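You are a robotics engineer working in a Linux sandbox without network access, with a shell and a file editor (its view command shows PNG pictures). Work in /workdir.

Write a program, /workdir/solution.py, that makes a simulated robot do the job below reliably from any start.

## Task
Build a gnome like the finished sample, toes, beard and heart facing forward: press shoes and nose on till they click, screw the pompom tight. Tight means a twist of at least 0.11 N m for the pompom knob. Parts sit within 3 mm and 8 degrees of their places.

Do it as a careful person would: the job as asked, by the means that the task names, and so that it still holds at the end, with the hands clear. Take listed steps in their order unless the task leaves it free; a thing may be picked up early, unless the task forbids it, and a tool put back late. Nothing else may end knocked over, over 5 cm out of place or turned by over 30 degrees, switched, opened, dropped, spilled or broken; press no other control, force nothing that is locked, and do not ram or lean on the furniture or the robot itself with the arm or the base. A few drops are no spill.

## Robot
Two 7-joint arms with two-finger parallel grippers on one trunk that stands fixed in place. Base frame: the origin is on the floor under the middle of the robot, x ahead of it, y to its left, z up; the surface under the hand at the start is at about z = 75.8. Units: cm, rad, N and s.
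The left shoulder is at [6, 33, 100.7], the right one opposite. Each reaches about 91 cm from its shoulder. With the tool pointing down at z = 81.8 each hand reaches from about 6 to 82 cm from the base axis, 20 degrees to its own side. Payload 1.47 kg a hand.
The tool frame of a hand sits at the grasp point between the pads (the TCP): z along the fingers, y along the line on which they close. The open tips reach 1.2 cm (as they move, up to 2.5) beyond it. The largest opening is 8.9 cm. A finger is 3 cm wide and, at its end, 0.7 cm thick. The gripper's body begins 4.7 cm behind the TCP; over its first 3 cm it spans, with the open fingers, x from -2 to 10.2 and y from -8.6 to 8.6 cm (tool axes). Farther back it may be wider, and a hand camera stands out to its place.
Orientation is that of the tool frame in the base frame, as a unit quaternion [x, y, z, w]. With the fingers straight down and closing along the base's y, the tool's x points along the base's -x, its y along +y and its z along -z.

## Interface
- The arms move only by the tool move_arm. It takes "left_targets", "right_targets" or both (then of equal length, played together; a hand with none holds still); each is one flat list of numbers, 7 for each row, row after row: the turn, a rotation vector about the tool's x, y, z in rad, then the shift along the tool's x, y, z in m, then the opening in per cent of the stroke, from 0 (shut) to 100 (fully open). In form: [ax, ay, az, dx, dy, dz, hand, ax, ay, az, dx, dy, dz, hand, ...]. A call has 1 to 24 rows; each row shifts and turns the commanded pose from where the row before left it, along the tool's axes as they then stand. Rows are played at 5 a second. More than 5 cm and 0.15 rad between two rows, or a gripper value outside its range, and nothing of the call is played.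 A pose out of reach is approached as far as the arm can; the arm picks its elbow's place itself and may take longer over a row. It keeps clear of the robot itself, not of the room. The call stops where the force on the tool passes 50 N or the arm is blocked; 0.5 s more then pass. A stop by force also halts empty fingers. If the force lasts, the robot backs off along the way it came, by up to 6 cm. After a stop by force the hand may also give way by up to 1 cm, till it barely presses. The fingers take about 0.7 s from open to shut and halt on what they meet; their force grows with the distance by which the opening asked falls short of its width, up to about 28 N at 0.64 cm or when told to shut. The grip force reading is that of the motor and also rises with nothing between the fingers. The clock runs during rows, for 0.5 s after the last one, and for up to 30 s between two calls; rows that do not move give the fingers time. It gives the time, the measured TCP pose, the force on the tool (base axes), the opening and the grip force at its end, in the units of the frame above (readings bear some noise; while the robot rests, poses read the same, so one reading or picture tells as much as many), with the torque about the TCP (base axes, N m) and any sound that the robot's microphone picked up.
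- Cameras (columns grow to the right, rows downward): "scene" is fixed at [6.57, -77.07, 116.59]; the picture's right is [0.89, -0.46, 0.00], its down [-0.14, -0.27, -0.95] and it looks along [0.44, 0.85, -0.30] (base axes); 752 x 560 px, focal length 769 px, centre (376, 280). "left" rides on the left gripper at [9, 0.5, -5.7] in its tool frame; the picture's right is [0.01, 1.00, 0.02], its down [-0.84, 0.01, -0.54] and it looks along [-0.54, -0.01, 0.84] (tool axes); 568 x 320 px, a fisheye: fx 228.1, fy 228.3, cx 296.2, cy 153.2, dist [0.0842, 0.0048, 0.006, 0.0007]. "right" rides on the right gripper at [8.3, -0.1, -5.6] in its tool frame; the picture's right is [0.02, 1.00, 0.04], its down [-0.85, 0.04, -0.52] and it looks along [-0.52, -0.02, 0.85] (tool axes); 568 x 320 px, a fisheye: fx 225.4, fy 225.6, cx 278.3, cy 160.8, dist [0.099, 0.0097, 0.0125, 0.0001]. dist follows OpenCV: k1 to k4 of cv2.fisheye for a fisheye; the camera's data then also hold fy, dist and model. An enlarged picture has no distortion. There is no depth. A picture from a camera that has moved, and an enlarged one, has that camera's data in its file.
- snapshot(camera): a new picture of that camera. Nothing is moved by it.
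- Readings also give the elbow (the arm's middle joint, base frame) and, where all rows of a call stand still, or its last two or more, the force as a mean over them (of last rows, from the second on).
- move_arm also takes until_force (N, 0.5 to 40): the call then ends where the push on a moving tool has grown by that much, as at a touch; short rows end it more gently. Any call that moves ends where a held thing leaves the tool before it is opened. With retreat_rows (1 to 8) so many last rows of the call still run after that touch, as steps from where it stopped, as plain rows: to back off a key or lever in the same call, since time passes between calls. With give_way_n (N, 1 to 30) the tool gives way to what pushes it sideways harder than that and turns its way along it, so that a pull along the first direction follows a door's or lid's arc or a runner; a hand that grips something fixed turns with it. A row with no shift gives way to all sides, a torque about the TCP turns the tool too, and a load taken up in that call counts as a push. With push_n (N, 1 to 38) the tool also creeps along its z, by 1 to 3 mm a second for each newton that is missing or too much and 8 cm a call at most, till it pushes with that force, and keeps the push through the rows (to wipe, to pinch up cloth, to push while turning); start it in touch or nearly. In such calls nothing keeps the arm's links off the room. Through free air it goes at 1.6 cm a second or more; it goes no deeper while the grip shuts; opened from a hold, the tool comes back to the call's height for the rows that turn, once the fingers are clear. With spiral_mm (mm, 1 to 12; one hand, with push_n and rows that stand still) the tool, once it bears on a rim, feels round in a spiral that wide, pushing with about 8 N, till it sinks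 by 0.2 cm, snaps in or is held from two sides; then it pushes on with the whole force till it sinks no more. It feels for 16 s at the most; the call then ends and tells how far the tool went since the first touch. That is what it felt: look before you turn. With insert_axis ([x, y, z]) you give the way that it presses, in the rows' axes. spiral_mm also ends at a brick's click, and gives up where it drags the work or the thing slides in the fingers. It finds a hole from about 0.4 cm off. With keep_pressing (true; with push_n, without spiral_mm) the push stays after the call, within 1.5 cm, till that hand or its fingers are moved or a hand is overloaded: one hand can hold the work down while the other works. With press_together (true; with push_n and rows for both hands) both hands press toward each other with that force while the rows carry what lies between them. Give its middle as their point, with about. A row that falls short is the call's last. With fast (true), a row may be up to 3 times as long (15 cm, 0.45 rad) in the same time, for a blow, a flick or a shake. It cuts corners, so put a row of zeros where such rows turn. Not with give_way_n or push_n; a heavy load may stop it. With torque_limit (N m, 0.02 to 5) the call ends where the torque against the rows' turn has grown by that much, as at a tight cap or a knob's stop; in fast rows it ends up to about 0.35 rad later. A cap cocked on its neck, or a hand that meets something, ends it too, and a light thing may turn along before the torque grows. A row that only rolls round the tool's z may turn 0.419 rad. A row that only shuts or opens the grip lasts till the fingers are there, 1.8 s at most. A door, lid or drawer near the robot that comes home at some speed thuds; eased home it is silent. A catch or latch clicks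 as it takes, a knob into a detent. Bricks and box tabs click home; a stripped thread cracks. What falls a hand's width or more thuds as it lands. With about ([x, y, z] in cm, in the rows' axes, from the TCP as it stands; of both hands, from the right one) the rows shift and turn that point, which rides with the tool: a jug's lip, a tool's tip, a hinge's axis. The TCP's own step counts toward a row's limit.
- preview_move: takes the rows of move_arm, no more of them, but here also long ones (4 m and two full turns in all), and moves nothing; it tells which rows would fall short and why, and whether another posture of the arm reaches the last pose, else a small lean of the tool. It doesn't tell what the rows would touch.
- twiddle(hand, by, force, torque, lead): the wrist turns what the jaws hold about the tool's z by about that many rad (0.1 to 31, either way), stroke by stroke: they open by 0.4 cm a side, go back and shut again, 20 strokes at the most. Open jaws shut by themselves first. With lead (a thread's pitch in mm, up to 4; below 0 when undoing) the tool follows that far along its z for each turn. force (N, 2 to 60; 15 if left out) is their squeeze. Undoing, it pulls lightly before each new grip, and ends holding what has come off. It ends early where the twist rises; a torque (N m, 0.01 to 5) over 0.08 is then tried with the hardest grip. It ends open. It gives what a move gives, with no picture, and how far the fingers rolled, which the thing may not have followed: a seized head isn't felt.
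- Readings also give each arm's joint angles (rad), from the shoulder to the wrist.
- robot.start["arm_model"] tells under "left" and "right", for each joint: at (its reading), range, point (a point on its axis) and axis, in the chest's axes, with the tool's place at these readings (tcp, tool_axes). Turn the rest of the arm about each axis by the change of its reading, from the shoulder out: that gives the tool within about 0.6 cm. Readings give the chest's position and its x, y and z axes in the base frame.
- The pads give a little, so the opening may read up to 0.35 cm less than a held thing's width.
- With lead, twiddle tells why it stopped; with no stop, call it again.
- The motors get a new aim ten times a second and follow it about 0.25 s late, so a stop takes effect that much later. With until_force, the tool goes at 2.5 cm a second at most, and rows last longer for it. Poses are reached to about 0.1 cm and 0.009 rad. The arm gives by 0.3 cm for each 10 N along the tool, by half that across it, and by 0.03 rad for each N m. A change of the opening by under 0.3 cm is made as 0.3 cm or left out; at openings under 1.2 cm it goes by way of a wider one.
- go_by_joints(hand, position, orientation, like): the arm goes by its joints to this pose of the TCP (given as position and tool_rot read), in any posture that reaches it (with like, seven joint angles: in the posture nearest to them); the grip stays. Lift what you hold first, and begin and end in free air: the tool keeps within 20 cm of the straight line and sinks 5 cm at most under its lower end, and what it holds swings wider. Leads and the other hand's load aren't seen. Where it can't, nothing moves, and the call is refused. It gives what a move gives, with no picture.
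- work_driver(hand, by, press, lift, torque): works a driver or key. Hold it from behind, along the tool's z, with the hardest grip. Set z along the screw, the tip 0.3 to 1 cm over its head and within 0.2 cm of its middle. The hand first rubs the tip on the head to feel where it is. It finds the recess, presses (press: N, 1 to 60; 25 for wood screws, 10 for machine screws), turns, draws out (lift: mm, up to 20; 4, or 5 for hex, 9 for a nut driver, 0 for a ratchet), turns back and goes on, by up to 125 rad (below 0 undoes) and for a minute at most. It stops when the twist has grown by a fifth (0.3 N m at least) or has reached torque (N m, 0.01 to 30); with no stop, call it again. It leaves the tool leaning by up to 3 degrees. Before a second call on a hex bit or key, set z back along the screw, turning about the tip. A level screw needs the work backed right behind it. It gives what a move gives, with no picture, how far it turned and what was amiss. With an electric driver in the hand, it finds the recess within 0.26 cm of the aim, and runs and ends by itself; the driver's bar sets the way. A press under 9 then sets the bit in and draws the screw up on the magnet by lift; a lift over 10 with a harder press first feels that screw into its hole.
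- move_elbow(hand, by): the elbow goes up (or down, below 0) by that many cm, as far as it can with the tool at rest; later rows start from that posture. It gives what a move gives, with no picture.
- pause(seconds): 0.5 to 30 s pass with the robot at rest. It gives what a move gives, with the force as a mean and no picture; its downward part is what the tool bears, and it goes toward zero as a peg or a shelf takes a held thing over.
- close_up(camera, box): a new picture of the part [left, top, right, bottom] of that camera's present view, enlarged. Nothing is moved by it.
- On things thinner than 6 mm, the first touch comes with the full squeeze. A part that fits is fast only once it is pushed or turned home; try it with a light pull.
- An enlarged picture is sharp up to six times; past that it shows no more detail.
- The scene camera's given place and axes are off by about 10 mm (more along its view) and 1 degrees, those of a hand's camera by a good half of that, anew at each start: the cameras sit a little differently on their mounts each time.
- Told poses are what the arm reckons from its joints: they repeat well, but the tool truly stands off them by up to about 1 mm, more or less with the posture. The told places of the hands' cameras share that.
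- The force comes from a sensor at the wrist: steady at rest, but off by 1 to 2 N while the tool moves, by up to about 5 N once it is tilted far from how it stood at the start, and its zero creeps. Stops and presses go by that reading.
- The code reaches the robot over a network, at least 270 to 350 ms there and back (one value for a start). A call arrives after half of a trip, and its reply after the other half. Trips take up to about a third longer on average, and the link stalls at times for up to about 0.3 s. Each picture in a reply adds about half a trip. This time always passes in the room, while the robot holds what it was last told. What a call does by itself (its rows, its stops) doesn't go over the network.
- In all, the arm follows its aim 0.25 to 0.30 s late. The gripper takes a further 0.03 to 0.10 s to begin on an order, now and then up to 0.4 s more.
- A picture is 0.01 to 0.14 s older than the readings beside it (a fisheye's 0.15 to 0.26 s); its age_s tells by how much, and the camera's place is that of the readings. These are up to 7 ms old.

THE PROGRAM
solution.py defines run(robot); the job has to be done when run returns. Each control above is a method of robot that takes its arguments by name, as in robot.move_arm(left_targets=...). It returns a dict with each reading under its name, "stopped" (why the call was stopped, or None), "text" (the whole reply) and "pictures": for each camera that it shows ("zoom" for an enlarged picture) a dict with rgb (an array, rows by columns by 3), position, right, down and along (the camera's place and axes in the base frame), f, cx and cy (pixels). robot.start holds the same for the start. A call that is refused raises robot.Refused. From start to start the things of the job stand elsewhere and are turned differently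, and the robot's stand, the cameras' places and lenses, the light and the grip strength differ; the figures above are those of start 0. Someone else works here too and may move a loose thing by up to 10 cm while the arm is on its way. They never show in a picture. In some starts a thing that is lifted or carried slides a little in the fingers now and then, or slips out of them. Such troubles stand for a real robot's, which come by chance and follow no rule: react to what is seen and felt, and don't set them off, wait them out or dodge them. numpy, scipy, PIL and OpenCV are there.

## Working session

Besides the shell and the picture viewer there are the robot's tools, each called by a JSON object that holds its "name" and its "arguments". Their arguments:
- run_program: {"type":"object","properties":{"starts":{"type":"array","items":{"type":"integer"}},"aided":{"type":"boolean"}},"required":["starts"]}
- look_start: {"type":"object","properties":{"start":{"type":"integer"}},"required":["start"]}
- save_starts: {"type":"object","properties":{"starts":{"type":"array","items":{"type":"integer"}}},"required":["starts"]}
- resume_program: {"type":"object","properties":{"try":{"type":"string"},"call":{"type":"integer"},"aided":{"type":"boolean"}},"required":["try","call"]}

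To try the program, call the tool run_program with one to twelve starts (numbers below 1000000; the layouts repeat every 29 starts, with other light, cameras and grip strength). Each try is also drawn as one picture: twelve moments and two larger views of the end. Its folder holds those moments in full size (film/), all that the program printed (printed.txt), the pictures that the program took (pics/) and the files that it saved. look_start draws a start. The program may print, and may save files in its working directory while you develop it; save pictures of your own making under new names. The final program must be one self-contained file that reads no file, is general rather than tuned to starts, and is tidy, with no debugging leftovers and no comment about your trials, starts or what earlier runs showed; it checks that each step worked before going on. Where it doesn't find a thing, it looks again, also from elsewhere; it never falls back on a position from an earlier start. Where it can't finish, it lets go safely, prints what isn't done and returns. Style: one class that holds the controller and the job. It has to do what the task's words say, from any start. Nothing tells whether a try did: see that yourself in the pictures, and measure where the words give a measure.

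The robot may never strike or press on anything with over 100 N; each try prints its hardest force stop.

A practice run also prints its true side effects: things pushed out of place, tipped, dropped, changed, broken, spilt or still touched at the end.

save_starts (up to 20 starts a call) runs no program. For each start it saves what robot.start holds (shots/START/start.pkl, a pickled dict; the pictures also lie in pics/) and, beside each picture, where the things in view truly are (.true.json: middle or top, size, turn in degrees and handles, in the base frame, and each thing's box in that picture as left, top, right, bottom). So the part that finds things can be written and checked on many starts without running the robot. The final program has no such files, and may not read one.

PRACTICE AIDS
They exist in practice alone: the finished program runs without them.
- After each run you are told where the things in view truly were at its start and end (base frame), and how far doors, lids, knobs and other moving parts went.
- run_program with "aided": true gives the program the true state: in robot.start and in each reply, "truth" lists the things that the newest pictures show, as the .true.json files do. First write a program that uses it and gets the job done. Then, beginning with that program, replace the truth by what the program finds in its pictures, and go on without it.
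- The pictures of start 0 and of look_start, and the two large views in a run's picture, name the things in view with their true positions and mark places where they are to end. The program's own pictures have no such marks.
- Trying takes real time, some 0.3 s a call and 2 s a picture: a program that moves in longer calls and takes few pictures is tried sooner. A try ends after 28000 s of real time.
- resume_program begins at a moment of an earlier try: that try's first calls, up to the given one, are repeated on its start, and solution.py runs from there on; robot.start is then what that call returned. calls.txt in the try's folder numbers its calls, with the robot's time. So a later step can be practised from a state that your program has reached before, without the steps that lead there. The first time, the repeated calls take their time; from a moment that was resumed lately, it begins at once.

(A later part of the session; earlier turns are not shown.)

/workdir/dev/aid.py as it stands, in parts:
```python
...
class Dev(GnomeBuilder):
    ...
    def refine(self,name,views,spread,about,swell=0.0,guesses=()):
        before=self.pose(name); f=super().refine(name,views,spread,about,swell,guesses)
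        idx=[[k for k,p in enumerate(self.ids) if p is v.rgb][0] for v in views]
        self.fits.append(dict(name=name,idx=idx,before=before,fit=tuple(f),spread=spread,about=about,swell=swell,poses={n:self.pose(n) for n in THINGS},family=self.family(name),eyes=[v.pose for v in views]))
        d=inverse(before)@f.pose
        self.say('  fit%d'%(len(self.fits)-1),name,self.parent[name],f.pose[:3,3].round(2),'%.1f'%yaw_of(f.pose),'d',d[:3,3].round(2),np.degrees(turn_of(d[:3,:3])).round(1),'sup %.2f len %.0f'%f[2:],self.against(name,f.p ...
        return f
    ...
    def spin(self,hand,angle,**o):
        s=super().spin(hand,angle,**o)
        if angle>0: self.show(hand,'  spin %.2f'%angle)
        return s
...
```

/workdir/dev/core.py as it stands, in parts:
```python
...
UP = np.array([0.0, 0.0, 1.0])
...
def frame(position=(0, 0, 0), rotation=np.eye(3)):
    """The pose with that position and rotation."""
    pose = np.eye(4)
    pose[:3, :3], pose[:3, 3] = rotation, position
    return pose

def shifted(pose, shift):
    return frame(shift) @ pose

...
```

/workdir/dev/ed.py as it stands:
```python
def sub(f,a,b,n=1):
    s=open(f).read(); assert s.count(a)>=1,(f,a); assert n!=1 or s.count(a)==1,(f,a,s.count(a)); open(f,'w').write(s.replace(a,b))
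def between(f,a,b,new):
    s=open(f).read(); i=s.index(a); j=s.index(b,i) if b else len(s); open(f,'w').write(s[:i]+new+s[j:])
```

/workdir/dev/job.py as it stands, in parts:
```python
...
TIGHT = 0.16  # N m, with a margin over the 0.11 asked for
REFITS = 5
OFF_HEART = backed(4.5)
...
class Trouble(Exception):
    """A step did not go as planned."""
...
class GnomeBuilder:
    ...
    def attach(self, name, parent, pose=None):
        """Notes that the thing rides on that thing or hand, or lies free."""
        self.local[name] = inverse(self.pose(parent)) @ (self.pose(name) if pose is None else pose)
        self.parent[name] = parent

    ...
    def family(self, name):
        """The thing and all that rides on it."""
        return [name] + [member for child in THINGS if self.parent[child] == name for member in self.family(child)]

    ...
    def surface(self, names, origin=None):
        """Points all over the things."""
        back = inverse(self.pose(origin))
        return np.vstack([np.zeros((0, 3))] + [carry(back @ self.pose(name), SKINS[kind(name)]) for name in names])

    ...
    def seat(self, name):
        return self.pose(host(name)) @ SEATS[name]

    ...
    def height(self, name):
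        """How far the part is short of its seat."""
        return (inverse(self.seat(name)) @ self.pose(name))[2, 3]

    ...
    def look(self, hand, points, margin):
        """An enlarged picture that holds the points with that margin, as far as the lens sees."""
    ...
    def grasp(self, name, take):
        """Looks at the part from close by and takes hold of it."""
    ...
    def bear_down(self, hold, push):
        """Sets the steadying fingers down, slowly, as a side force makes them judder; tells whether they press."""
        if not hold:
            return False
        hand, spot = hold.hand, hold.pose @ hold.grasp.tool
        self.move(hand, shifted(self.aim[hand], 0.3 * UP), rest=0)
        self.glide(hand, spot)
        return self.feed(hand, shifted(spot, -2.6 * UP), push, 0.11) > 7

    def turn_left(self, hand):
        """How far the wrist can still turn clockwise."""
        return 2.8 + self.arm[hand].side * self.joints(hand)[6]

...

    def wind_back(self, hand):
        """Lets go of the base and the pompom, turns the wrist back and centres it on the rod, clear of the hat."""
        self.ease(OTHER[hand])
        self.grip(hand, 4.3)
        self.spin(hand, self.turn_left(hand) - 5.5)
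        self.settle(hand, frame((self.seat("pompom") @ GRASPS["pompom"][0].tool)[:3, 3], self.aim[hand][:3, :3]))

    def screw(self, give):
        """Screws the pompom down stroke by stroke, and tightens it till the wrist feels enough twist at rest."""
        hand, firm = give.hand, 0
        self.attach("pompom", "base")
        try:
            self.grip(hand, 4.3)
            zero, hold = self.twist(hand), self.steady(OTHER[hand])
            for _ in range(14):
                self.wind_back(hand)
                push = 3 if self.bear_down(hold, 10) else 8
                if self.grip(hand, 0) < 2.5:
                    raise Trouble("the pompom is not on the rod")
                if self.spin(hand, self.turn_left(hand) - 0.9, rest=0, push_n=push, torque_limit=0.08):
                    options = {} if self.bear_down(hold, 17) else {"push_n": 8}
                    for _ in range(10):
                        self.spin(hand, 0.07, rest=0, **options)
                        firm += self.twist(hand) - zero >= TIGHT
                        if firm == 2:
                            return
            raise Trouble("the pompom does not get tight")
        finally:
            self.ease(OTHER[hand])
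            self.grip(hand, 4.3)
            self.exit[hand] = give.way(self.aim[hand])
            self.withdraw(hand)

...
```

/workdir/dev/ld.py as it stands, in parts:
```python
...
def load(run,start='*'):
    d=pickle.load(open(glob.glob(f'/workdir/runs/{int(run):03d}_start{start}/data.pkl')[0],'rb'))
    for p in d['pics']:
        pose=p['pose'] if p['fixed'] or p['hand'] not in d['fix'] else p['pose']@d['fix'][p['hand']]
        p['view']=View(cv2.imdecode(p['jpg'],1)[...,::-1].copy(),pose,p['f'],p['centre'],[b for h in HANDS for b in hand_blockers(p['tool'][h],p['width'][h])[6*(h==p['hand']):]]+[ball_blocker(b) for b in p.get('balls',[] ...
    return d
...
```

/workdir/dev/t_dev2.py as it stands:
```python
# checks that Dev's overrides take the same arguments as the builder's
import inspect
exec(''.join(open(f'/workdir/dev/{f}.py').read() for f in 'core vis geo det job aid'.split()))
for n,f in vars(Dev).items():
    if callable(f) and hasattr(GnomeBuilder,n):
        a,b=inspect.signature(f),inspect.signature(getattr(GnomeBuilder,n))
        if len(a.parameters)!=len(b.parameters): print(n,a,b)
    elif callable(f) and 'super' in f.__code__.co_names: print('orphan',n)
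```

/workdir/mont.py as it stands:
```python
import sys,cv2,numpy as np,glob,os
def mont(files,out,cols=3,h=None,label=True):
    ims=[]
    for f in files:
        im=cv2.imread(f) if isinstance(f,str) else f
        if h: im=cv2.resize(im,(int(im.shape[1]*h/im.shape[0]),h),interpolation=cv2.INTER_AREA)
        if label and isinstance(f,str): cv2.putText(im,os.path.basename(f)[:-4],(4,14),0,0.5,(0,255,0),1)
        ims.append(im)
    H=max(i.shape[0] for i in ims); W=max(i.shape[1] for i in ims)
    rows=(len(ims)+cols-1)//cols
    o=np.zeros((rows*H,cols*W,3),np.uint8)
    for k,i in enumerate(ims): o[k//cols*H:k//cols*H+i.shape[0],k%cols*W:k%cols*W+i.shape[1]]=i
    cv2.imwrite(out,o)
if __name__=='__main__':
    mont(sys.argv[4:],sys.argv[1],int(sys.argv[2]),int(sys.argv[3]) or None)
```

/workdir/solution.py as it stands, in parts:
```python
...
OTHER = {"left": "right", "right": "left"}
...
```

```bash
cd /workdir/dev
cat mkreplay.py; cat ../runs/052_start505/printed.txt; wc -l ../runs/052_start505/calls.txt; grep -n "torque_limit" ../runs/052_start505/calls.txt | cut -c1-60,400-700 | head -30; tail -1 ../runs/052_start505/calls.txt | cut -c1-400; sleep 200; tail -n 5 m1.txt; tail -n 4 m2.txt
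```

```text
# replay logged calls a..b of a run, printing the truth after each
exec(open('ld.py').read())
run_,s,a,b=map(int,sys.argv[1:5]); names=sys.argv[5].split(','); cam=sys.argv[6] if len(sys.argv)>6 else 'scene'
d=load(run_,s); L=[(n,c,arg) for n,c,arg,r in d['log'] if a<n<=b]
open('/workdir/solution.py','w').write(f'''import numpy as np
L={L!r}
def run(robot):
    for n,c,a in L:
        r=getattr(robot,c)(**a); h=a.get('hand') or ('left' if 'left_targets' in a else 'right')
        T=robot.snapshot(camera={cam!r})['truth']
        print(n,r[h+'_position'][2],r[h+'_contact_force'],r[h+'_grip_width'],*['%s %s %.0f'%(k,t['centre'],t['yaw']) for t in T for k in {names!r} if t['name'].endswith(k)])
''')
pompom: the pompom is not on the rod
the gnome is built
1138 ../runs/052_start505/calls.txt
1138 1781.9 s go_by_joints
9 sho:l0.4>1.0 t21 P21 sho:l0.4>1.0 t21 P21 bod:r0.0>0.2 bea:l0.8>3.1 nos:r0.0>0.0 t-0'' P-0 [>0.0]B bea:l0.0>0.1' hea:l4.2'>5.4' hat:r0.0>1.0 pom:r0.7>0.7 steady 460 calls 44s
10 [ sho:r0.6>1.3] sho:r0.4>1.1 t21'' P21 [ sho:r2.0>3.5] sho:r0.4>1.8 t14'' P14 bod:r0.0>0.2 [ nos:l0.0>0.1] bea:l0.3>0.8 nos:r0.0>0.0 t-0 P0 [>0.9]B bea:r0.2>0.3' [ hea:l0.1>1.2] hea:l0.1>1.7' [ bas:l0.3>0.3] [ hat:r0.0>1.0] hat:l0.5>1.2' [ pom:r0.0>-0.3] pom:l0.0>0.0 steady 581 calls 73s
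11 sho:l0.4>1.0 t21 P21 sho:r0.7>2.5 t-7'''' P-14 bod:r0.0>0.1 bea:l0.3>1.0 nos:r0.0>0.0 t-0 P-0 [>0.1]B bea:l0.2>0.3' [ hea:r0.1>0.3] hea:r0.3>1.0' hat:r0.5>1.1 pom:r0.0>0.2 steady 464 calls 36s
12 sho:l0.2>1.4 t14'''' P14 sho:r0.4>1.2 t21'' P21 bod:r0.0>0.1 bea:r0.3>0.8 nos:l0.0>0.0 t-0 P0 [>-0.3]B bea:l0.0>0.1' hea:r0.2>1.0' hat:r0.0>1.0 pom:l0.0>0.0 steady 437 calls 47s
13 [ sho:r0.7>1.5] sho:r0.4>1.0 t21 P21 sho:r0.4>1.0 t21 P21 bod:r0.4>0.6 bea:l0.4>4.8 nos:r0.5'>0.0 t12'' P12 [>-0.3]B bea:l0.1>0.2' [ hea:r0.1>1.7] hea:r0.2>1.5' hat:r0.0>1.0' pom:r0.0>0.0 steady 511 calls 44s
25 sho:r0.5>1.0 t21 P21 sho:r0.4>1.0 t21 P21 bod:r0.0>0.1 bea:r0.3>1.2 nos:l0.0>0.0 t-0'' P0 [>0.2]B bea:l0.0>0.1' [ hea:l0.1>0.9] hea:r0.3>1.2' hat:r0.0>1.0 pom:r0.0>0.1 steady 471 calls 59s
26 sho:r0.5>1.1 t21 P21 sho:r1.1>2.5 t14'' P14 bod:r0.0>0.1 bea:l0.3>1.0 nos:r0.0>0.0 t-0 P-0 [>-0.1]B bea:r0.0>0.1' hea:l0.1>1.7' hat:r0.0>1.0 pom:r0.0>0.0 steady 462 calls 50s
27 sho:l0.6>1.2 t21 P21 sho:r0.4>1.0 t21 P21 bod:r0.0>0.1 bea:r0.4>0.9 nos:l0.0>0.0 t-0 P0 [>0.5]B bea:r0.0>0.1' hea:r0.8>1.6' hat:l0.0>1.0 pom:l0.5>0.5 steady 451 calls 41s
28 sho:l0.5>1.0 t21 P21 sho:r0.4>1.0 t21 P21 bod:r0.0>0.1 bea:r1.1>2.4 nos:l0.5>0.0 t12'' P12 [>0.3]B bea:l0.2>0.2' hea:l1.3>2.6' hat:l0.0>1.0 pom:r0.0>0.0 steady 449 calls 48s
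```

```bash
cd /workdir/runs/052_start505; head -3 calls.txt; python - <<'EOF'
import itertools
L=[l.split() for l in open('calls.txt') if l[0].isdigit()]
o=''
for k,g in itertools.groupby(L,key=lambda l:' '.join(l[3:])):
    g=list(g)
    if int(g[0][0])>650: o+=' %s(%.0fs):%s*%d'%(g[0][0],float(g[0][1]),k[:1]+k[12:60],len(g)) if len(g)>4 or len(k)>13 else ' '+k[0]*len(g)
print(o)
EOF
ls film
```

```text
1 2.0 s go_by_joints
2 4.0 s go_by_joints
3 6.1 s go_by_joints
 m c ggg m 657(1064s):g*5 m c m c 666(1077s):m*5 c m c ggg c m c m c mmm cc 687(1116s):m*8 cc 697(1126s):m*5 cc 704(1133s):m*5 cc 711(1139s):m*8 cc 721(1150s):m*7 gggg 732(1168s):m*175 ggg m gggg m gg m c 920(1428s):g*5 m c g m c gg m c gg m c g m c gg m c gg m c gg m gg m c 956(1479s):g*5 m c g m c gg m c gg m c g m c gg m c ggg m c gg m ggg m c m c 996(1562s):m*5 c mm gggg 1008(1583s):m*64 1072(1665s):g*5 m gggg m gg m c m gg m c ggg m 1096(1719s):g*5 m c m c 1105(1732s):m*5 cc 1112(1741s):m*9 1121(1753s):g*5 m gg m c m gg m c ggg
00_0s.png
01_49s.png
02_95s.png
03_179s.png
04_275s.png
05_424s.png
06_592s.png
07_770s.png
08_953s.png
09_1177s.png
10_1448s.png
11_1782s.png
```

```bash
cd /workdir/runs/052_start505; python - <<'EOF'
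L=[l.split() for l in open('calls.txt') if l[0].isdigit()]
print(' '.join('%s:%.1f'%(b[0],float(b[1])-float(a[1])) for a,b in zip(L[730:907],L[731:908]) if float(b[1])-float(a[1])>1.55 or int(b[0])>880))
EOF
cat > /workdir/dev/x_peek.py <<'EOF'
def run(robot):
    r=robot.start
    print(*[l for l in r['text'].split('\n') if not l.startswith(('chest','left_elbow','right_elbow'))],sep=' | ')
EOF
cp /workdir/dev/x_peek.py /workdir/solution.py
```

```text
734:2.4 737:3.3 749:4.4 752:3.2 769:1.8 770:4.6 773:3.2 788:1.8 789:4.2 791:1.6 792:3.2 810:5.1 812:1.6 813:3.5 830:4.6 832:1.7 833:3.2 850:5.0 853:3.2 874:1.8 875:4.7 878:3.3 881:1.0 882:1.2 883:1.0 884:1.1 885:1.0 886:1.0 887:1.0 888:1.1 889:1.0 890:1.0 891:1.0 892:1.1 893:1.0 894:1.0 895:1.0 896:1.1 897:1.0 898:1.0 899:1.0 900:1.1 901:1.0 902:1.0 903:1.4 904:1.3 905:1.4 906:1.4 907:1.6 908:1.5
```

{"name": "resume_program", "arguments": {"try": "052_start505", "call": 873, "aided": true}}

```text
start 505: the program ran to its end; ended at 1360 s after 0 calls; force stops 0; side effects: gnome base is still touched; picture: runs/056_start505/film.png
truly, at the start (base frame, cm): log slice base middle [56.0, -4.2, 86.2], turned 98.0 degrees; gnome body middle [54.3, -33.4, 78.8], turned 150.0 degrees; gnome beard middle [52.1, 18.4, 81.4], turned -64.0 degrees; gnome hat middle [64.8, -39.0, 79.9], turned -8.0 degrees; heart pick middle [43.7, 14.9, 76.1], turned -5.0 degrees; gnome shoe middle [40.9, 0.7, 76.6], turned 13.0 degrees; gnome shoe middle [58.7, -18.2, 76.6], turned -95.0 degrees; gnome nose middle [37.8, 11.1, 76.5], turned -102.0 degrees; pompom knob middle [52.8, -15.6, 76.9], turned -30.0 degrees; sample sign middle [37.1, 27.8, 77.5], turned -58.0 degrees; finished sample gnome middle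 [47.3, 32.5, 87.0], turned -74.0 degrees; drying stand middle [53.3, 16.2, 79.6], turned -64.0 degrees; pliers middle [63.4, 22.0, 76.6], turned 103.0 degrees; loose rose head middle [73.2, -22.8, 77.7], turned -70.0 degrees
truly, at the end (base frame, cm): log slice base middle [55.6, -3.1, 86.2], turned 101.0 degrees; gnome body middle [55.5, -3.1, 81.0], turned -153.0 degrees; gnome beard middle [56.1, -3.1, 83.4], turned 101.0 degrees; gnome hat middle [55.5, -3.2, 91.3], turned 103.0 degrees; heart pick middle [55.4, 2.5, 82.1], turned 94.0 degrees; gnome shoe middle [61.0, -4.1, 78.7], turned 101.0 degrees; gnome shoe middle [60.2, -0.2, 78.8], turned 100.0 degrees; gnome nose middle [59.5, -2.5, 85.8], turned -79.0 degrees; pompom knob middle [55.5, -3.2, 97.3], turned -48.0 degrees; small wooden heart middle [68.6, -4.2, 76.4], turned 49.0 degrees; loose rose head middle [73.2, -12.2, 77.7], turned -96.0 degrees; loose rose head middle [73.2, -22.8, 77.7], turned -70.0 degrees; small wooden heart middle [79.2, -5.1, 76.4], turned 151.0 degrees; hot glue stick middle [71.2, 11.7, 76.3], turned 111.0 degrees; hot glue stick middle [78.9, 7.7, 76.3], turned 156.0 degrees; drying stand middle [53.3, 16.2, 79.6], turned -64.0 degrees
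truly, parts that move: heat tool switch slides from 0 (shut) to 13 (open) mm: 0 at the start, 0 to 0 on the way, 0 at the end
t: 1360.2 | left_position: [56.17, -4.12, 98.69] | left_tool_rot: [0.576, 0.817, -0.003, 0.001] | left_contact_force: [-0.5, 0.0, 0.0] | left_ft_torque: [0.0, -0.08, 0.01] | left_grip_width: 4.28 | left_grasp_force: 0.0 | left_joint angles: [0.77, 0.552, -0.197, 1.241, 0.112, 1.358, 2.489] | right_position: [58.99, -10.34, 79.9] | right_tool_rot: [0.503, 0.775, 0.209, -0.322] | right_contact_force: [1.0, -2.0, 10.0] | right_ft_torque: [0.01, 0.04, 0.06] | right_grip_width: 0.0 | right_grasp_force: 21.7 | right_joint angles: [0.03, 0.749, 0.147, 1.587, 0.717, 1.171, -2.253] | right joints allow a turn about the tool's z of: [5.411, -1.745]
```

{"name": "resume_program", "arguments": {"try": "052_start505", "call": 853, "aided": true}}

```text
start 505: the program ran to its end; ended at 1339 s after 0 calls; force stops 0; side effects: none; picture: runs/057_start505/film.png
truly, at the start (base frame, cm): log slice base middle [56.0, -4.2, 86.2], turned 98.0 degrees; gnome body middle [54.3, -33.4, 78.8], turned 150.0 degrees; gnome beard middle [52.1, 18.4, 81.4], turned -64.0 degrees; gnome hat middle [64.8, -39.0, 79.9], turned -8.0 degrees; heart pick middle [43.7, 14.9, 76.1], turned -5.0 degrees; gnome shoe middle [40.9, 0.7, 76.6], turned 13.0 degrees; gnome shoe middle [58.7, -18.2, 76.6], turned -95.0 degrees; gnome nose middle [37.8, 11.1, 76.5], turned -102.0 degrees; pompom knob middle [52.8, -15.6, 76.9], turned -30.0 degrees; sample sign middle [37.1, 27.8, 77.5], turned -58.0 degrees; finished sample gnome middle [47.3, 32.5, 87.0], turned -74.0 degrees; drying stand middle [53.3, 16.2, 79.6], turned -64.0 degrees; pliers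 middle [63.4, 22.0, 76.6], turned 103.0 degrees; loose rose head middle [73.2, -22.8, 77.7], turned -70.0 degrees
truly, at the end (base frame, cm): log slice base middle [55.6, -3.0, 86.2], turned 101.0 degrees; gnome body middle [55.5, -3.1, 81.0], turned -153.0 degrees; gnome beard middle [56.1, -3.1, 83.4], turned 101.0 degrees; gnome hat middle [55.5, -3.1, 91.3], turned 104.0 degrees; heart pick middle [55.2, 2.5, 82.1], turned 94.0 degrees; gnome shoe middle [61.0, -4.1, 78.8], turned 101.0 degrees; gnome shoe middle [60.2, -0.2, 78.8], turned 100.0 degrees; gnome nose middle [59.5, -2.4, 85.8], turned -79.0 degrees; pompom knob middle [55.5, -3.1, 97.3], turned -48.0 degrees; small wooden heart middle [68.6, -4.2, 76.4], turned 49.0 degrees; loose rose head middle [73.2, -12.2, 77.7], turned -96.0 degrees; loose rose head middle [73.2, -22.8, 77.7], turned -70.0 degrees; small wooden heart middle [79.2, -5.1, 76.4], turned 151.0 degrees; hot glue stick middle [71.2, 11.7, 76.3], turned 111.0 degrees; drying stand middle [53.3, 16.2, 79.6], turned -64.0 degrees; hot glue stick middle [78.9, 7.7, 76.3], turned 156.0 degrees
truly, parts that move: heat tool switch slides from 0 (shut) to 13 (open) mm: 0 at the start, 0 to 0 on the way, 0 at the end
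t: 1339.3 | left_position: [56.12, -4.13, 98.74] | left_tool_rot: [0.576, 0.818, -0.003, 0.001] | left_contact_force: [-0.3, -0.1, -0.1] | left_ft_torque: [0.02, -0.05, 0.0] | left_grip_width: 4.28 | left_grasp_force: 0.0 | left_joint angles: [0.77, 0.548, -0.199, 1.243, 0.112, 1.358, 2.492] | right_position: [58.57, -9.91, 80.53] | right_tool_rot: [0.503, 0.775, 0.206, -0.323] | right_contact_force: [0.6, -0.7, 0.0] | right_ft_torque: [0.08, 0.06, 0.04] | right_grip_width: 0.0 | right_grasp_force: 21.7 | right_joint angles: [0.038, 0.73, 0.145, 1.6, 0.719, 1.178, -2.241] | left joints allow a turn about the tool's z of: [5.934, -0.698]
```

```bash
cd /workdir/dev; sed -n 80,157p geo.py
```

```text
def rolling_grasps(width, centre, depth, headings):
    """Grasps from all round closing lines through that point, which lies that deep between the pads."""
    return [Grasp(frame(centre, pointing(heading, tilt)) @ frame((ahead, 0, depth - fingertip(width))), width, abs(ahead) / 3)
            for heading, tilt, ahead in product(headings, range(0, 360, 12), (-0.9, 0, 0.9))]

def level_grasps(name, pose):
    """Grasps from above with a level closing line, in whatever pose the part lies."""
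    points, grasps = carry(pose, np.vstack([piece.points for piece in SHAPES[name][:2]])), []
    for heading in range(0, 360, 15):
        across = points @ yawed(heading)[:, 1]
        near, far = (points[np.abs(across - end) < 0.04].mean(0) for end in (across.min(), across.max()))
        askew = np.arccos(min(unit(far - near) @ yawed(heading)[:, 1], 1))
        width = round(5 * np.ptp(across)) / 5
        grasps += [Grasp(inverse(pose) @ grasp.tool, width, grasp.cost + 0.5 + 5 * askew)
                   for grasp in rolling_grasps(width, (near + far) / 2, 0.5, [heading])
                   if grasp.tool[2, 2] < -0.6 and width < 7]
    return grasps

GRASPS = {
    "shoe": [pinch(2.5, 1.1, 0.3, 180 + off, tilt, abs(tilt - 5) / 40, 0.005 * tilt - 0.1) for off in (-7, 7) for tilt in (0, 7, 14, 21)]
            + [pinch(2.5, 1.1, 0.3, off, tilt, 0.5 + abs(tilt) / 40, 0.1) for off in (-7, 7) for tilt in (0, -7, -14)],
    "nose": [pinch(2.2, 0.9, 0.3, 0, tilt, abs(tilt) / 25, 0.03 * tilt) for tilt in (0, 12, -12, 24, -24)],
    "pompom": [pinch(3.0, 1.3, 0.4, 0, 0)],
    "body": [pinch(5.6, 3.9, 2.3, 0, tilt, abs(tilt - 42) / 50, -0.3) for tilt in (38, 42, 46, 50)],
    "hat": [pinch(4.2, 4.8, 4.2, 0, tilt, abs(tilt) / 20) for tilt in (0, 10, -10)],
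    "beard": [pinch(5.6, 1.7, 0.6, back + off, tilt, abs(tilt - 42) / 50 + abs(off) / 100, -0.3)
              for back in (0, 180) for off in (0, 15, -15, 30, -30) for tilt in (38, 42, 46)],
    "heart": [stick_grasp(tilt) for tilt in (45, 35, 55)],
}
LAYING_GRASPS = [pinch(5.6, 1.5, 0.55, heading, tilt, abs(tilt) / 100) for heading, tilt in ((0, -28), (0, -44), (180, 0), (180, 14), (180, 28))]
ROD_GRASPS = [pinch(0.8, 18.5, 17.5, heading, tilt, abs(tilt) / 50, 0.02 * tilt) for heading in range(0, 360, 30) for tilt in (15, -15, 35, -35)]
TURNING_GRASPS = [Grasp(frame((4, 0, 1.4), pointing(180, tilt)) @ frame((0.95 - tilt / 130, 0, 0.45 - fingertip(2.2))),
                        2.2, abs(tilt - 45) / 60) for tilt in (20, 32, 45, 60)]
SHIFTING_GRASPS = {
    "shoe": [pinch(2.5, 1.1, 0.3, heading, tilt, abs(tilt) / 50, 0.02 * tilt) for heading, tilt in ((0, 14), (0, 28), (180, -14), (180, -28))]
            + [pinch(3.8, 1.1, 0.35, heading, tilt, 0.8 + abs(tilt) / 50, 0.03 * tilt, frame((0.65, 0, 0)))
               for heading in (90, 270) for tilt in (0, 12, -12, 24, -24)],
    "pompom": [pinch(3.0, 1.3, 0.4, 0, tilt, abs(tilt) / 50, 0.025 * tilt) for tilt in (15, -15, 30, -30)],
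    "hat": [pinch(4.2, 4.8, 3.9, 0, tilt, abs(tilt) / 20, 0.025 * tilt) for tilt in (25, -25)],
    "body": [pinch(5.6, 4.9, 3.6, 0, tilt, abs(tilt) / 50) for tilt in (0, 20, -20)],
    "beard": [pinch(5.6, 1.5, 0.55, heading, tilt, abs(tilt) / 50) for heading in (0, 180) for tilt in (0, 12, -12, 24, -24)],
    "heart": [pinch(0.6, 0.6, 0.25, heading, tilt, (7.5 - along) ** 2 / 20 + abs(tilt) / 40, 0.03 * tilt, frame((0.6, 0, along), ALONG_X.T))
              for heading, tilt, along in product((0, 180), (0, 35, -35), (6.5, 4.5, 3, 1.5))],
}
ROLLING_GRASPS = {
    "shoe": rolling_grasps(3.8, (0.65, 0, 0.7), 0.5, (90, 270)),
    "nose": rolling_grasps(2.2, (0, 0, 0.9), 0.5, [0]),
    "pompom": rolling_grasps(3.0, (0, 0, 1.3), 0.6, [0]),
    "body": rolling_grasps(5.6, (0, 0, 3.3), 1.2, [0]),
    "hat": rolling_grasps(5.8, (0, 0, 1.1), 0.8, [0]),
    "beard": rolling_grasps(5.6, (0, 0, 1.6), 0.8, [back + off for back in (0, 180) for off in (0, 20, -20, 40, -40)]),
    "heart": [grasp._replace(tool=frame(rotation=yawed(90)) @ grasp.tool) for grasp in SHIFTING_GRASPS["heart"]],
}
STEADYING_GRASPS = [pinch(0.0, 2.8, 2.8, heading, tilt, abs(abs(tilt) - 30) / 50, 1.2 * np.sign(tilt), frame((5.4, 0, 0)))
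                    for heading in range(0, 360, 45) for tilt in (30, -30, -45) if tilt * np.cos(rad(heading)) < 1]

def kind(name):
    """The name without the number that tells the shoes apart."""
    return name.rstrip("12")

def alike(name, pose):
    """The poses in which the part looks the same."""
    count = SYMMETRY[kind(name)]
    return np.array([pose @ frame(rotation=yawed(360 * k / count)) for k in range(count)])

def penalty(margin, enough):
    """A cost that grows as the margin shrinks below enough, and is infinite without any."""
    return np.where(margin > 0, np.maximum(1 - margin / enough, 0) ** 2, np.inf)

def raised(height, axis=UP):
    """The way along the axis by that much."""
    return lambda tools: shifted(tools, height * axis)

def backed(length, rise=0):
    """The way back along the fingers, and up."""
    return lambda tools: shifted(tools, rise * UP) @ frame((0, 0, -length))
```

```bash
cd /workdir/dev; cp old/final_b.py ../solution.py; ls -d ../runs/04[5-9]* ../runs/05[0-3]* | tr '\n' ' '; cat > t_drift.py <<'EOF'
exec(open('ld.py').read())
np.set_printoptions(precision=2,suppress=True,linewidth=220)
for run,s in [a.split(':') for a in sys.argv[1:]]:
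    d=pickle.load(open(glob.glob(f'/workdir/runs/{int(run):03d}_start{s}/data.pkl')[0],'rb')); L=d['log']; print(run,s)
    p0=None
    for i,(n,c,a,r) in enumerate(L):
        if 'torque_limit' in a:
            h='left' if 'left_targets' in a else 'right'; o=OTHER[h]; b=L[i-2][3]; g=L[i-1][3]
            if p0 is None: p0=np.array(b[o+'_position']); q0=np.array(b[h+'_position']); print(' helper z',Rotation.from_quat(b[o+'_tool_rot']).as_matrix()[:,2],'rel',p0-q0,'screw x',Rotation.from_quat(b[h+'_tool_rot']).as_matrix()[:2,0])
            print(' ',n,'help',b[o+'_position']-p0,b[o+'_contact_force'],'grip',g[h+'_grip_width'],g[h+'_contact_force'],'| end',r[h+'_position']-q0,r[h+'_contact_force'],'help',r[o+'_position']-p0,r[o+'_contact_force'])
EOF
OMP_NUM_THREADS=1 python t_drift.py 53:507 53:508
```

```text
../runs/045_start447 ../runs/046_start447 ../runs/047_start447 ../runs/048_start434 ../runs/049_start434 ../runs/050_start434 ../runs/051_start434 ../runs/052_start500 ../runs/052_start501 ../runs/052_start502 ../runs/052_start503 ../runs/052_start504 ../runs/052_start505 ../runs/052_start506 ../runs/052_start507 ../runs/052_start508 ../runs/052_start509 ../runs/053_start505 ../runs/053_start507 ../runs/053_start508 53 507
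 helper z [-0.5 -0.5 -0.7] rel [  4.49   4.35 -18.13] screw x [-1.    0.09]
  1152 help [0. 0. 0.] [1.4, 2.9, 13.0] grip 2.93 [1.1, -0.7, -0.2] | end [ 0.04 -0.05 -0.11] [0.1, -0.7, 2.0] help [0. 0. 0.] [1.3, 3.1, 13.2]
  1173 help [-0.02  0.    0.  ] [0.6, 2.3, 12.8] grip 2.88 [0.8, -0.3, -0.4] | end [ 0.05 -0.05 -0.14] [1.2, -0.5, 2.4] help [-0.02  0.    0.  ] [0.5, 2.6, 13.1]
  1193 help [-0.03 -0.01 -0.01] [1.2, 1.6, 11.6] grip 2.93 [0.9, -0.8, -0.1] | end [ 0.03 -0.02 -0.13] [1.3, -1.8, 3.3] help [-0.04 -0.02 -0.01] [1.4, 1.4, 11.6]
  1213 help [-0.02  0.03  0.  ] [0.2, 4.0, 12.2] grip 2.93 [0.6, -1.5, 0.0] | end [ 0.01 -0.01 -0.12] [0.1, -0.7, 3.9] help [-0.03  0.03  0.  ] [2.1, 1.7, 11.6]
  1232 help [ 0.01 -0.01 -0.02] [0.1, 2.4, 12.7] grip 2.93 [-0.9, -1.4, 1.6] | end [ 0.04 -0.03 -0.11] [-1.6, -1.6, 4.8] help [ 0.01  0.   -0.02] [0.3, 2.3, 12.6]
  1254 help [-0.01  0.02 -0.03] [0.4, 2.1, 12.8] grip 2.88 [1.0, -0.3, -0.3] | end [ 0.04  0.01 -0.1 ] [1.4, -0.6, 2.4] help [-0.01  0.02 -0.03] [0.2, 2.1, 12.7]
  1275 help [-0.01  0.02 -0.02] [0.7, 2.8, 12.7] grip 2.93 [-0.2, 1.2, -0.7] | end [ 0.04  0.02 -0.16] [-1.5, 1.0, 2.6] help [-0.01  0.02 -0.02] [0.8, 2.8, 12.7]
  1294 help [ 0.    0.03 -0.01] [0.6, 2.5, 11.7] grip 2.93 [1.3, 0.4, -0.4] | end [ 0.03 -0.02 -0.06] [0.1, -0.1, 3.8] help [ 0.    0.03 -0.01] [1.1, 2.2, 11.2]
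  1312 help [ 0.02  0.   -0.01] [-1.0, 3.7, 12.1] grip 2.93 [1.1, -0.2, -0.2] | end [ 0.01  0.01 -0.16] [0.5, 0.9, -0.3] help [-0.01  0.01  0.  ] [1.3, 2.4, 2.8]
53 508
 helper z [-0.41  0.58 -0.7 ] rel [  3.62  -5.16 -18.13] screw x [-0.52  0.85]
  1020 help [0. 0. 0.] [-1.4, -1.1, 12.2] grip 2.9 [-2.0, -1.9, 0.8] | end [ 0.06  0.16 -0.16] [-2.1, 1.8, 2.4] help [-0.03  0.04  0.  ] [-0.3, -0.8, 12.9]
  1041 help [ 0.05  0.   -0.01] [-1.9, -1.1, 11.7] grip 2.9 [-3.3, -0.6, 1.2] | end [ 0.04  0.09 -0.16] [-2.7, 1.6, 3.1] help [ 0.06 -0.01 -0.01] [-1.6, -1.2, 12.0]
  1062 help [ 0.04  0.02 -0.01] [-1.5, -1.0, 11.3] grip 2.87 [-1.7, -0.1, 0.7] | end [ 0.02  0.11 -0.16] [-1.1, 2.3, 3.0] help [ 0.04  0.01 -0.01] [-1.6, -1.4, 11.4]
  1082 help [-0.02  0.04 -0.02] [-1.1, -0.9, 11.7] grip 2.9 [-2.7, -0.5, 0.7] | end [ 0.06  0.13 -0.1 ] [-0.7, 1.9, 0.7] help [-0.01  0.03 -0.02] [-1.3, -1.2, 11.9]
  1100 help [-0.03 -0.03 -0.01] [-0.1, -0.1, 10.5] grip 2.9 [-3.2, 0.5, 3.2] | end [ 0.14  0.04 -0.08] [-1.8, 2.0, 2.4] help [-0.02 -0.04  0.  ] [-0.5, -0.5, 10.7]
  1119 help [ 0.08  0.03 -0.02] [-0.6, -0.9, 10.3] grip 2.9 [-2.1, -0.1, 1.1] | end [ 0.17  0.15 -0.14] [-1.6, 2.2, 2.6] help [ 0.07  0.03 -0.01] [-0.5, -0.7, 9.8]
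  1138 help [ 0.04 -0.03  0.01] [-1.1, -1.2, 11.7] grip 2.9 [0.8, -1.5, 0.6] | end [ 0.13  0.12 -0.14] [-0.2, 2.1, 0.9] help [ 0.04 -0.04  0.02] [-1.2, -1.4, 12.0]
  1159 help [0.06 0.01 0.01] [-1.1, -1.7, 11.6] grip 2.87 [-1.4, -0.2, 0.5] | end [ 0.15  0.21 -0.13] [-1.2, 2.7, 2.5] help [0.05 0.02 0.02] [-0.2, -1.6, 12.3]
  1178 help [ 0.   -0.01 -0.01] [-0.7, -1.1, 9.8] grip 2.9 [-0.5, -0.1, 0.4] | end [-0.02 -0.02 -0.11] [-2.0, -1.6, 0.3] help [ 0.08 -0.09  0.03] [1.3, -1.0, 1.4]
```

```bash
cd /workdir/dev; cat > e23.py <<'EOF'
from ed import *
sub('job.py','''        hand, spot = hold.hand, hold.pose @ hold.grasp.tool
''','''        hand, spot = hold.hand, frame(self.pose("base")[:3, 3], hold.pose[:3, :3]) @ hold.grasp.tool
''')
sub('job.py','''    def wind_back(self, hand):''','''    def follow_base(self, hand):
        """Looks down past the pompom whether the base has shifted."""
        pose, view = self.pose("base"), self.look(hand, self.surface(self.family("base")), 1.0)
        fit = self.refine("base", [view], [0.001, 0.001, 0.03, 0.3, 0.3, 0.01, 0.01], pose)
        if fit.support > 0.6 and np.linalg.norm((fit.pose - pose)[:3, 3]) > 0.25:
            self.attach("base", None, fit.pose)

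    def wind_back(self, hand):''')
sub('job.py','''        self.spin(hand, self.turn_left(hand) - 5.5)
''','''        self.spin(hand, self.turn_left(hand) - 5.5)
        self.follow_base(hand)
''')
sub('job.py','''                            return
            raise Trouble("the pompom does not get tight")''','''                            return
                self.attach("pompom", "base", self.seat("pompom") @ frame(max(self.height("pompom") - STROKE, 0) * UP))
            raise Trouble("the pompom does not get tight")''')
sub('job.py','''REFITS = 5''','''STROKE = 0.11  # how far a stroke of the wrist screws the pompom down
REFITS = 5''')
EOF
python e23.py; python t_dev2.py; ./mk.sh aid.py rundev.py; cat lg.sh; cat rundev.py; OMP_NUM_THREADS=1 python -u mock.py 5 2>&1 | tail -1
```

```text
feed (self, hand, goal, *a) (self, hand, goal, limit, step=0.2, depth=inf)
#!/bin/sh
# compact log: lg.sh run start
sed -e 's/stops so far: [0-9]*, the hardest at [0-9]* N//' /workdir/runs/$(printf %03d $1)_start$2/log.txt | grep -vE '^#[0-9]+ t[0-9]+ +(move|go_b) .* w [0-9.]+ *$' | grep -v ' found ' | sed -e 's/  */ /g; s/-0\. /0 /g; s/0\. /0 /g; s/\[ /[/g; s/ \]/]/g' | cut -c1-170
def run(robot):
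    c=Dev(robot)
    try: c.build()
    except SystemError as e: print(e)
    finally: c.say('end'); c.save()
5 sho:l0.4>1.1 t21 P21 sho:r0.4>1.0 t21 P21 bod:r0.0>0.2 bea:l0.2>0.7 nos:r0.0>0.0 t-0 P0 [>-0.1]B bea:l0.0>0.1' hea:l0.3>1.5' hat:r0.0>1.0 pom:r0.0>0.0 steady 457 calls 45s
```

{"name": "run_program", "arguments": {"starts": [510,511,534,536], "aided": true}}

```text
start 510: the program ran to its end; ended at 1717 s after 1018 calls; force stops 0; side effects: none; picture: runs/058_start510/film.png
truly, at the start (base frame, cm): log slice base middle [53.6, -6.9, 87.2], turned -111.0 degrees; gnome body middle [43.5, -33.3, 79.8], turned -77.0 degrees; gnome beard middle [55.0, 11.6, 82.4], turned -93.0 degrees; gnome hat middle [57.3, -17.9, 80.9], turned -49.0 degrees; heart pick middle [42.3, 6.4, 77.1], turned -15.0 degrees; gnome shoe middle [41.0, -14.9, 77.5], turned 129.0 degrees; gnome shoe middle [35.5, -24.0, 77.5], turned 19.0 degrees; gnome nose middle [43.1, -18.6, 77.5], turned -25.0 degrees; pompom knob middle [46.4, 20.5, 77.8], turned -8.0 degrees; sample sign middle [43.0, 29.7, 78.5], turned -89.0 degrees; finished sample gnome middle [58.6, 32.9, 88.0], turned -84.0 degrees; drying stand middle [55.0, 9.1, 80.6], turned -93.0 degrees; loose rose head middle [65.6, -26.2, 78.7], turned -118.0 degrees; loose rose head middle [67.8, -18.0, 78.7], turned -68.0 degrees; small wooden heart middle [65.7, -9.2, 77.4], turned 60.0 degrees; loose rose head middle [66.9, -36.6, 78.7], turned 42.0 degrees
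truly, at the end (base frame, cm): log slice base middle [53.4, -7.0, 87.2], turned -110.0 degrees; gnome body middle [53.5, -6.9, 82.0], turned 171.0 degrees; gnome beard middle [53.0, -6.7, 84.4], turned -109.0 degrees; gnome hat middle [53.6, -6.9, 92.2], turned 96.0 degrees; heart pick middle [50.7, -11.8, 83.0], turned 71.0 degrees; gnome shoe middle [49.3, -3.3, 79.7], turned -110.0 degrees; gnome shoe middle [48.0, -7.0, 79.7], turned -110.0 degrees; gnome nose middle [49.7, -5.6, 86.8], turned -109.0 degrees; pompom knob middle [53.6, -6.9, 98.0], turned -59.0 degrees; sample sign middle [43.0, 29.7, 78.5], turned -89.0 degrees; spare floral wire middle [52.2, -51.3, 76.7]; finished sample gnome middle [58.6, 32.9, 88.0], turned -84.0 degrees
truly, parts that move: heat tool switch slides from 0 (shut) to 13 (open) mm: 0 at the start, 0 to 0 on the way, 0 at the end
hat: missed the hat
the gnome is built

start 511: the program ran to its end; ended at 2064 s after 1356 calls; force stops 0; side effects: none; picture: runs/058_start511/film.png
truly, at the start (base frame, cm): log slice base middle [37.9, -10.2, 86.0], turned -82.0 degrees; gnome body middle [30.3, -22.7, 78.5], turned 90.0 degrees; gnome beard middle [41.0, 17.7, 81.2], turned -63.0 degrees; gnome hat middle [41.2, -22.6, 79.7], turned -103.0 degrees; heart pick middle [41.1, 1.9, 75.8], turned 90.0 degrees; gnome shoe middle [28.8, 4.8, 76.3], turned -22.0 degrees; gnome shoe middle [26.8, -7.2, 76.3], turned 134.0 degrees; gnome nose middle [40.3, -47.7, 76.3], turned -174.0 degrees; pompom knob middle [29.2, -37.7, 76.6], turned -167.0 degrees; drying stand middle [41.9, 15.4, 79.3], turned -71.0 degrees; hot glue stick middle [56.7, 3.6, 76.1], turned 88.0 degrees; finished sample gnome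 middle [43.0, 31.7, 86.8], turned -95.0 degrees; sample sign middle [32.7, 22.6, 77.2], turned -137.0 degrees; pliers middle [60.2, 14.6, 76.3], turned 107.0 degrees; small wooden heart middle [53.5, -8.6, 76.1], turned 52.0 degrees; hot glue stick middle [60.8, -3.4, 76.1], turned 82.0 degrees
truly, at the end (base frame, cm): log slice base middle [37.9, -10.4, 86.0], turned -79.0 degrees; gnome body middle [38.0, -10.4, 80.7], turned -8.0 degrees; gnome beard middle [37.4, -10.5, 83.2], turned -80.0 degrees; gnome hat middle [38.0, -10.4, 91.0], turned -144.0 degrees; heart pick middle [38.3, -15.9, 81.8], turned -76.0 degrees; gnome shoe middle [32.4, -9.4, 78.5], turned -77.0 degrees; gnome shoe middle [33.2, -13.3, 78.5], turned -78.0 degrees; gnome nose middle [34.0, -11.1, 85.5], turned 100.0 degrees; pompom knob middle [38.0, -10.3, 96.8], turned -129.0 degrees; finished sample gnome middle [43.0, 31.7, 86.8], turned -95.0 degrees; heat tool switch middle [46.7, 59.9, 80.8], slid to -0.0 (shut 0.0, open 1.3); craft heat tool middle [46.8, 56.9, 77.9], turned -87.0 degrees; sample sign middle [32.7, 22.6, 77.2], turned -137.0 degrees; spare floral wire middle [47.9, -53.3, 75.7]; loose rose head middle [53.0, -30.0, 77.4], turned -99.0 degrees; loose rose head middle [58.2, -39.1, 77.4], turned 172.0 degrees
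truly, parts that move: heat tool switch slides from 0 (shut) to 13 (open) mm: -0 at the start, -0 to -0 on the way, -0 at the end
body: missed the body
pompom: the pompom does not go on
the gnome is built

start 534: the program ran to its end; ended at 2245 s after 1269 calls; force stops 0; side effects: none; picture: runs/058_start534/film.png
truly, at the start (base frame, cm): log slice base middle [56.0, -4.2, 86.2], turned 98.0 degrees; gnome body middle [54.3, -33.4, 78.8], turned 150.0 degrees; gnome beard middle [52.1, 18.4, 81.4], turned -64.0 degrees; gnome hat middle [64.8, -39.0, 79.9], turned -8.0 degrees; heart pick middle [43.7, 14.9, 76.1], turned -5.0 degrees; gnome shoe middle [40.9, 0.7, 76.6], turned 13.0 degrees; gnome shoe middle [58.7, -18.2, 76.6], turned -95.0 degrees; gnome nose middle [37.8, 11.1, 76.5], turned -102.0 degrees; pompom knob middle [52.8, -15.6, 76.9], turned -30.0 degrees; finished sample gnome middle [47.3, 32.5, 87.0], turned -74.0 degrees; sample sign middle [37.1, 27.8, 77.5], turned -58.0 degrees; drying stand middle [53.3, 16.2, 79.6], turned -64.0 degrees; pliers middle [63.4, 22.0, 76.6], turned 103.0 degrees; small wooden heart middle [68.6, -4.2, 76.4], turned 49.0 degrees; loose rose head middle [73.2, -22.8, 77.7], turned -70.0 degrees; loose rose head middle [73.2, -12.2, 77.7], turned -96.0 degrees
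truly, at the end (base frame, cm): log slice base middle [56.1, -4.2, 86.2], turned 98.0 degrees; gnome body middle [56.0, -4.3, 81.0], turned -140.0 degrees; gnome beard middle [52.1, 18.4, 81.4], turned -57.0 degrees; gnome hat middle [64.8, -39.0, 79.9], turned -8.0 degrees; heart pick middle [43.7, 14.9, 76.1], turned -5.0 degrees; gnome shoe middle [60.8, -1.6, 78.8], turned 97.0 degrees; gnome shoe middle [61.4, -5.5, 78.8], turned 98.0 degrees; gnome nose middle [44.9, -14.5, 73.6], turned 140.0 degrees; pompom knob middle [52.8, -15.6, 76.9], turned -30.0 degrees; finished sample gnome middle [47.3, 32.5, 87.0], turned -74.0 degrees; heat tool switch middle [46.6, 59.3, 81.0], slid to -0.0 (shut 0.0, open 1.3); sample sign middle [37.1, 27.8, 77.5], turned -58.0 degrees; craft heat tool middle [45.1, 56.8, 78.2], turned -120.0 degrees
truly, parts that move: heat tool switch slides from 0 (shut) to 13 (open) mm: -0 at the start, -0 to -0 on the way, -0 at the end; glue gun switch slides from 0 (shut) to 13 (open) mm: 0 at the start, 0 to 0 on the way, 0 at the end
nose: the nose slipped out
nose: cannot find: nose
nose: cannot find: nose
not done: nose, beard, heart, hat, pompom

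start 536: the program ran to its end; ended at 2020 s after 1263 calls; force stops 0; side effects: none; picture: runs/058_start536/film.png
truly, at the start (base frame, cm): log slice base middle [46.1, -14.2, 86.6], turned -106.0 degrees; gnome body middle [36.4, -42.4, 79.1], turned -87.0 degrees; gnome beard middle [55.4, 9.1, 81.8], turned -77.0 degrees; gnome hat middle [43.9, -26.9, 80.3], turned 168.0 degrees; heart pick middle [46.0, 1.3, 76.4], turned 43.0 degrees; gnome shoe middle [37.6, -6.2, 76.9], turned 137.0 degrees; gnome shoe middle [45.1, 13.2, 76.9], turned -95.0 degrees; gnome nose middle [35.0, -11.5, 76.9], turned 7.0 degrees; pompom knob middle [37.7, -23.9, 77.2], turned -153.0 degrees; sample sign middle [44.5, 24.9, 77.8], turned -70.0 degrees; finished sample gnome middle [57.0, 25.4, 87.4], turned -115.0 degrees; loose rose head middle [57.6, -39.4, 78.0], turned 54.0 degrees; drying stand middle [56.0, 6.7, 79.9], turned -77.0 degrees; loose rose head middle [65.3, -30.6, 78.0], turned -122.0 degrees; small wooden heart middle [67.5, -14.9, 76.7], turned 44.0 degrees; hot glue stick middle [68.6, -9.3, 76.7], turned 83.0 degrees
truly, at the end (base frame, cm): log slice base middle [46.5, -14.4, 86.6], turned -105.0 degrees; gnome body middle [46.6, -14.3, 81.3], turned -153.0 degrees; gnome beard middle [46.1, -14.2, 83.8], turned -104.0 degrees; gnome hat middle [46.6, -14.4, 91.6], turned -102.0 degrees; heart pick middle [44.3, -19.2, 82.4], turned 73.0 degrees; gnome shoe middle [42.1, -11.0, 79.1], turned -106.0 degrees; gnome shoe middle [41.0, -14.9, 79.1], turned -105.0 degrees; gnome nose middle [42.7, -13.3, 86.1], turned 76.0 degrees; pompom knob middle [46.6, -14.3, 97.4], turned -94.0 degrees; sample sign middle [44.5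, 24.9, 77.8], turned -70.0 degrees; spare floral wire middle [47.6, -58.9, 76.1]; loose rose head middle [57.6, -39.4, 78.0], turned 54.0 degrees; finished sample gnome middle [57.0, 25.4, 87.4], turned -115.0 degrees
truly, parts that move: heat tool switch slides from 0 (shut) to 13 (open) mm: -0 at the start, -0 to -0 on the way, -0 at the end
body: the hat is not where it was
the gnome is built
```

```bash
cd /workdir/dev; cp old/final_b.py ../solution.py; ./lg.sh 58 534 | grep -n -B14 -A2 "slipped" | head -40 | cut -c1-200; echo; ./lg.sh 53 505 | grep -B6 "slipped" | head -10| cut -c1-200
```

```text
57-#307 t517 == nose
58-#317 t552 fit35 beard None [52.59 18.74 82.36] -154.4 d [0.07 -0.07 0.02] [0 -0.1 -0.6] sup 0.94 len 59 err [0 0.1 0.1] -0
59-#321 t561 grip r [51.87 18.39 85.39] F [-0.7, -0.3, 0.2] tw 0.00 w 5.6 G 28.1 tilt -28
60-#322 t561 fit36 beard right [52.59 18.78 82.34] -154.0 d [-0.02 -0.04 -0.02] [-0.1 0.1 0.4] sup 0.97 len 20 err [0 0 -0.] -0
61-#324 t566 fit37 base None [56.04 -4.2 75.4] 8.3 d [0.12 0.03 -0.04] [0 -0.1 0] sup 0.80 len 22 err [-0.1 0 -0.1] 0
62-#325 t566 fit38 hat None [64.8 -38.9 75.54] -0.0 d [0 0 0.] [0 0 0.] sup 0.00 len 0 err [0 0.1 0]
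63-#329 t574 fit39 beard right [53.42 -27.75 83.08] 89.9 d [0.01 0.04 0.09] [0.2 1.6 -0.1] sup 0.76 len 20 err [0.1 0 0] -2
64-#336 t587 feed 0.11:-0 0.37:-0 0.46:-0 0.72:-0 0.79:2 0.79:6 h -6.35
65-#344 t600 fit40 nose None [37.83 11.12 75.49] 150.0 d [0.01 -0.01 0] [0 0 0.] sup 1.00 len 14 err [0 0 -0.]
66-#348 t607 grip l [37.81 11.12 78.25] F [-0.6, -0.1, 0.0] tw 0.01 w 2.13 G 27.6 tilt 0
67-#349 t607 fit41 nose left [37.85 11.16 75.5] 150.2 d [0 -0.05 0.01] [0 0 0.2] sup 0.98 len 5 err [0.1 0.1 0]
68-#351 t612 fit42 base None [55.96 -4.26 75.51] 8.3 d [0.02 -0.02 0.07] [0 0 0.] sup 0.99 len 11 err [-0.1 -0.1 0] 0
69-#352 t612 fit43 hat None [64.79 -38.91 75.58] -0.0 d [-0.01 -0.01 0.05] [0 0 -0.] sup 0.86 len 8 err [0 0.1 0.1]
70-#354 t617 go_b l [46.92 -8.8 94.09] F [-0.7, 0.0, -0.1] tw -0.01 w 0.0 heard: thud stopped (left hand): the held thing left the tool; the commanded pose is now the measur
71:#354 t617 !! the nose slipped out
72-#357 t624 -- set down beard
73-#361 t632 fit44 beard right [51.85 18.32 91.05] -153.8 d [-0.13 -0.01 -0.01] [-0.1 0.8 0] sup 0.89 len 19 err [0 0.2 0] -7

#168 t279 fit8 shoe1 base [60.17 -1.48 77.76] 8.0 d [0 0.01 0] [0 0 -0.7] sup 0.94 len 28 err [0 0 0.] -0
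#168 t279 == shoe2
#176 t291 fit9 shoe2 None [40.8 1.3 75.63] -77.4 d [0.11 0.08 0.09] [0 0 0.2] sup 0.99 len 27 err [0 0 0.1] -0
#180 t298 grip r [40.89 0.57 78.68] F [0.3, -0.1, 0.4] tw 0.02 w 2.44 G 27.9 tilt 21
#181 t298 fit10 shoe2 right [40.84 1.29 75.6] -77.6 d [0.02 0.05 -0.03] [0 0 -0.2] sup 0.84 len 10 err [0.1 0 0] 0
#182 t301 move r [40.84 0.53 83.48] F [0.4, 0.4, 0.1] tw 0.01 w 0.0 stopped in row 6 (right hand): the held thing left the tool; the commanded pose is now the measured on
#182 t301 !! the shoe slipped out
--
#499 t844 fit54 beard right [53.37 -27.82 83.] 89.6 d [-0.01 0.02 -0.02] [0 -0.2 -0.1] sup 0.92 len 19 err [0.1 0 0] -0
#505 t852 feed 0.11:-0 0.32:0 0.46:-0 0.69:-0 0.72:3 h -6.34
```

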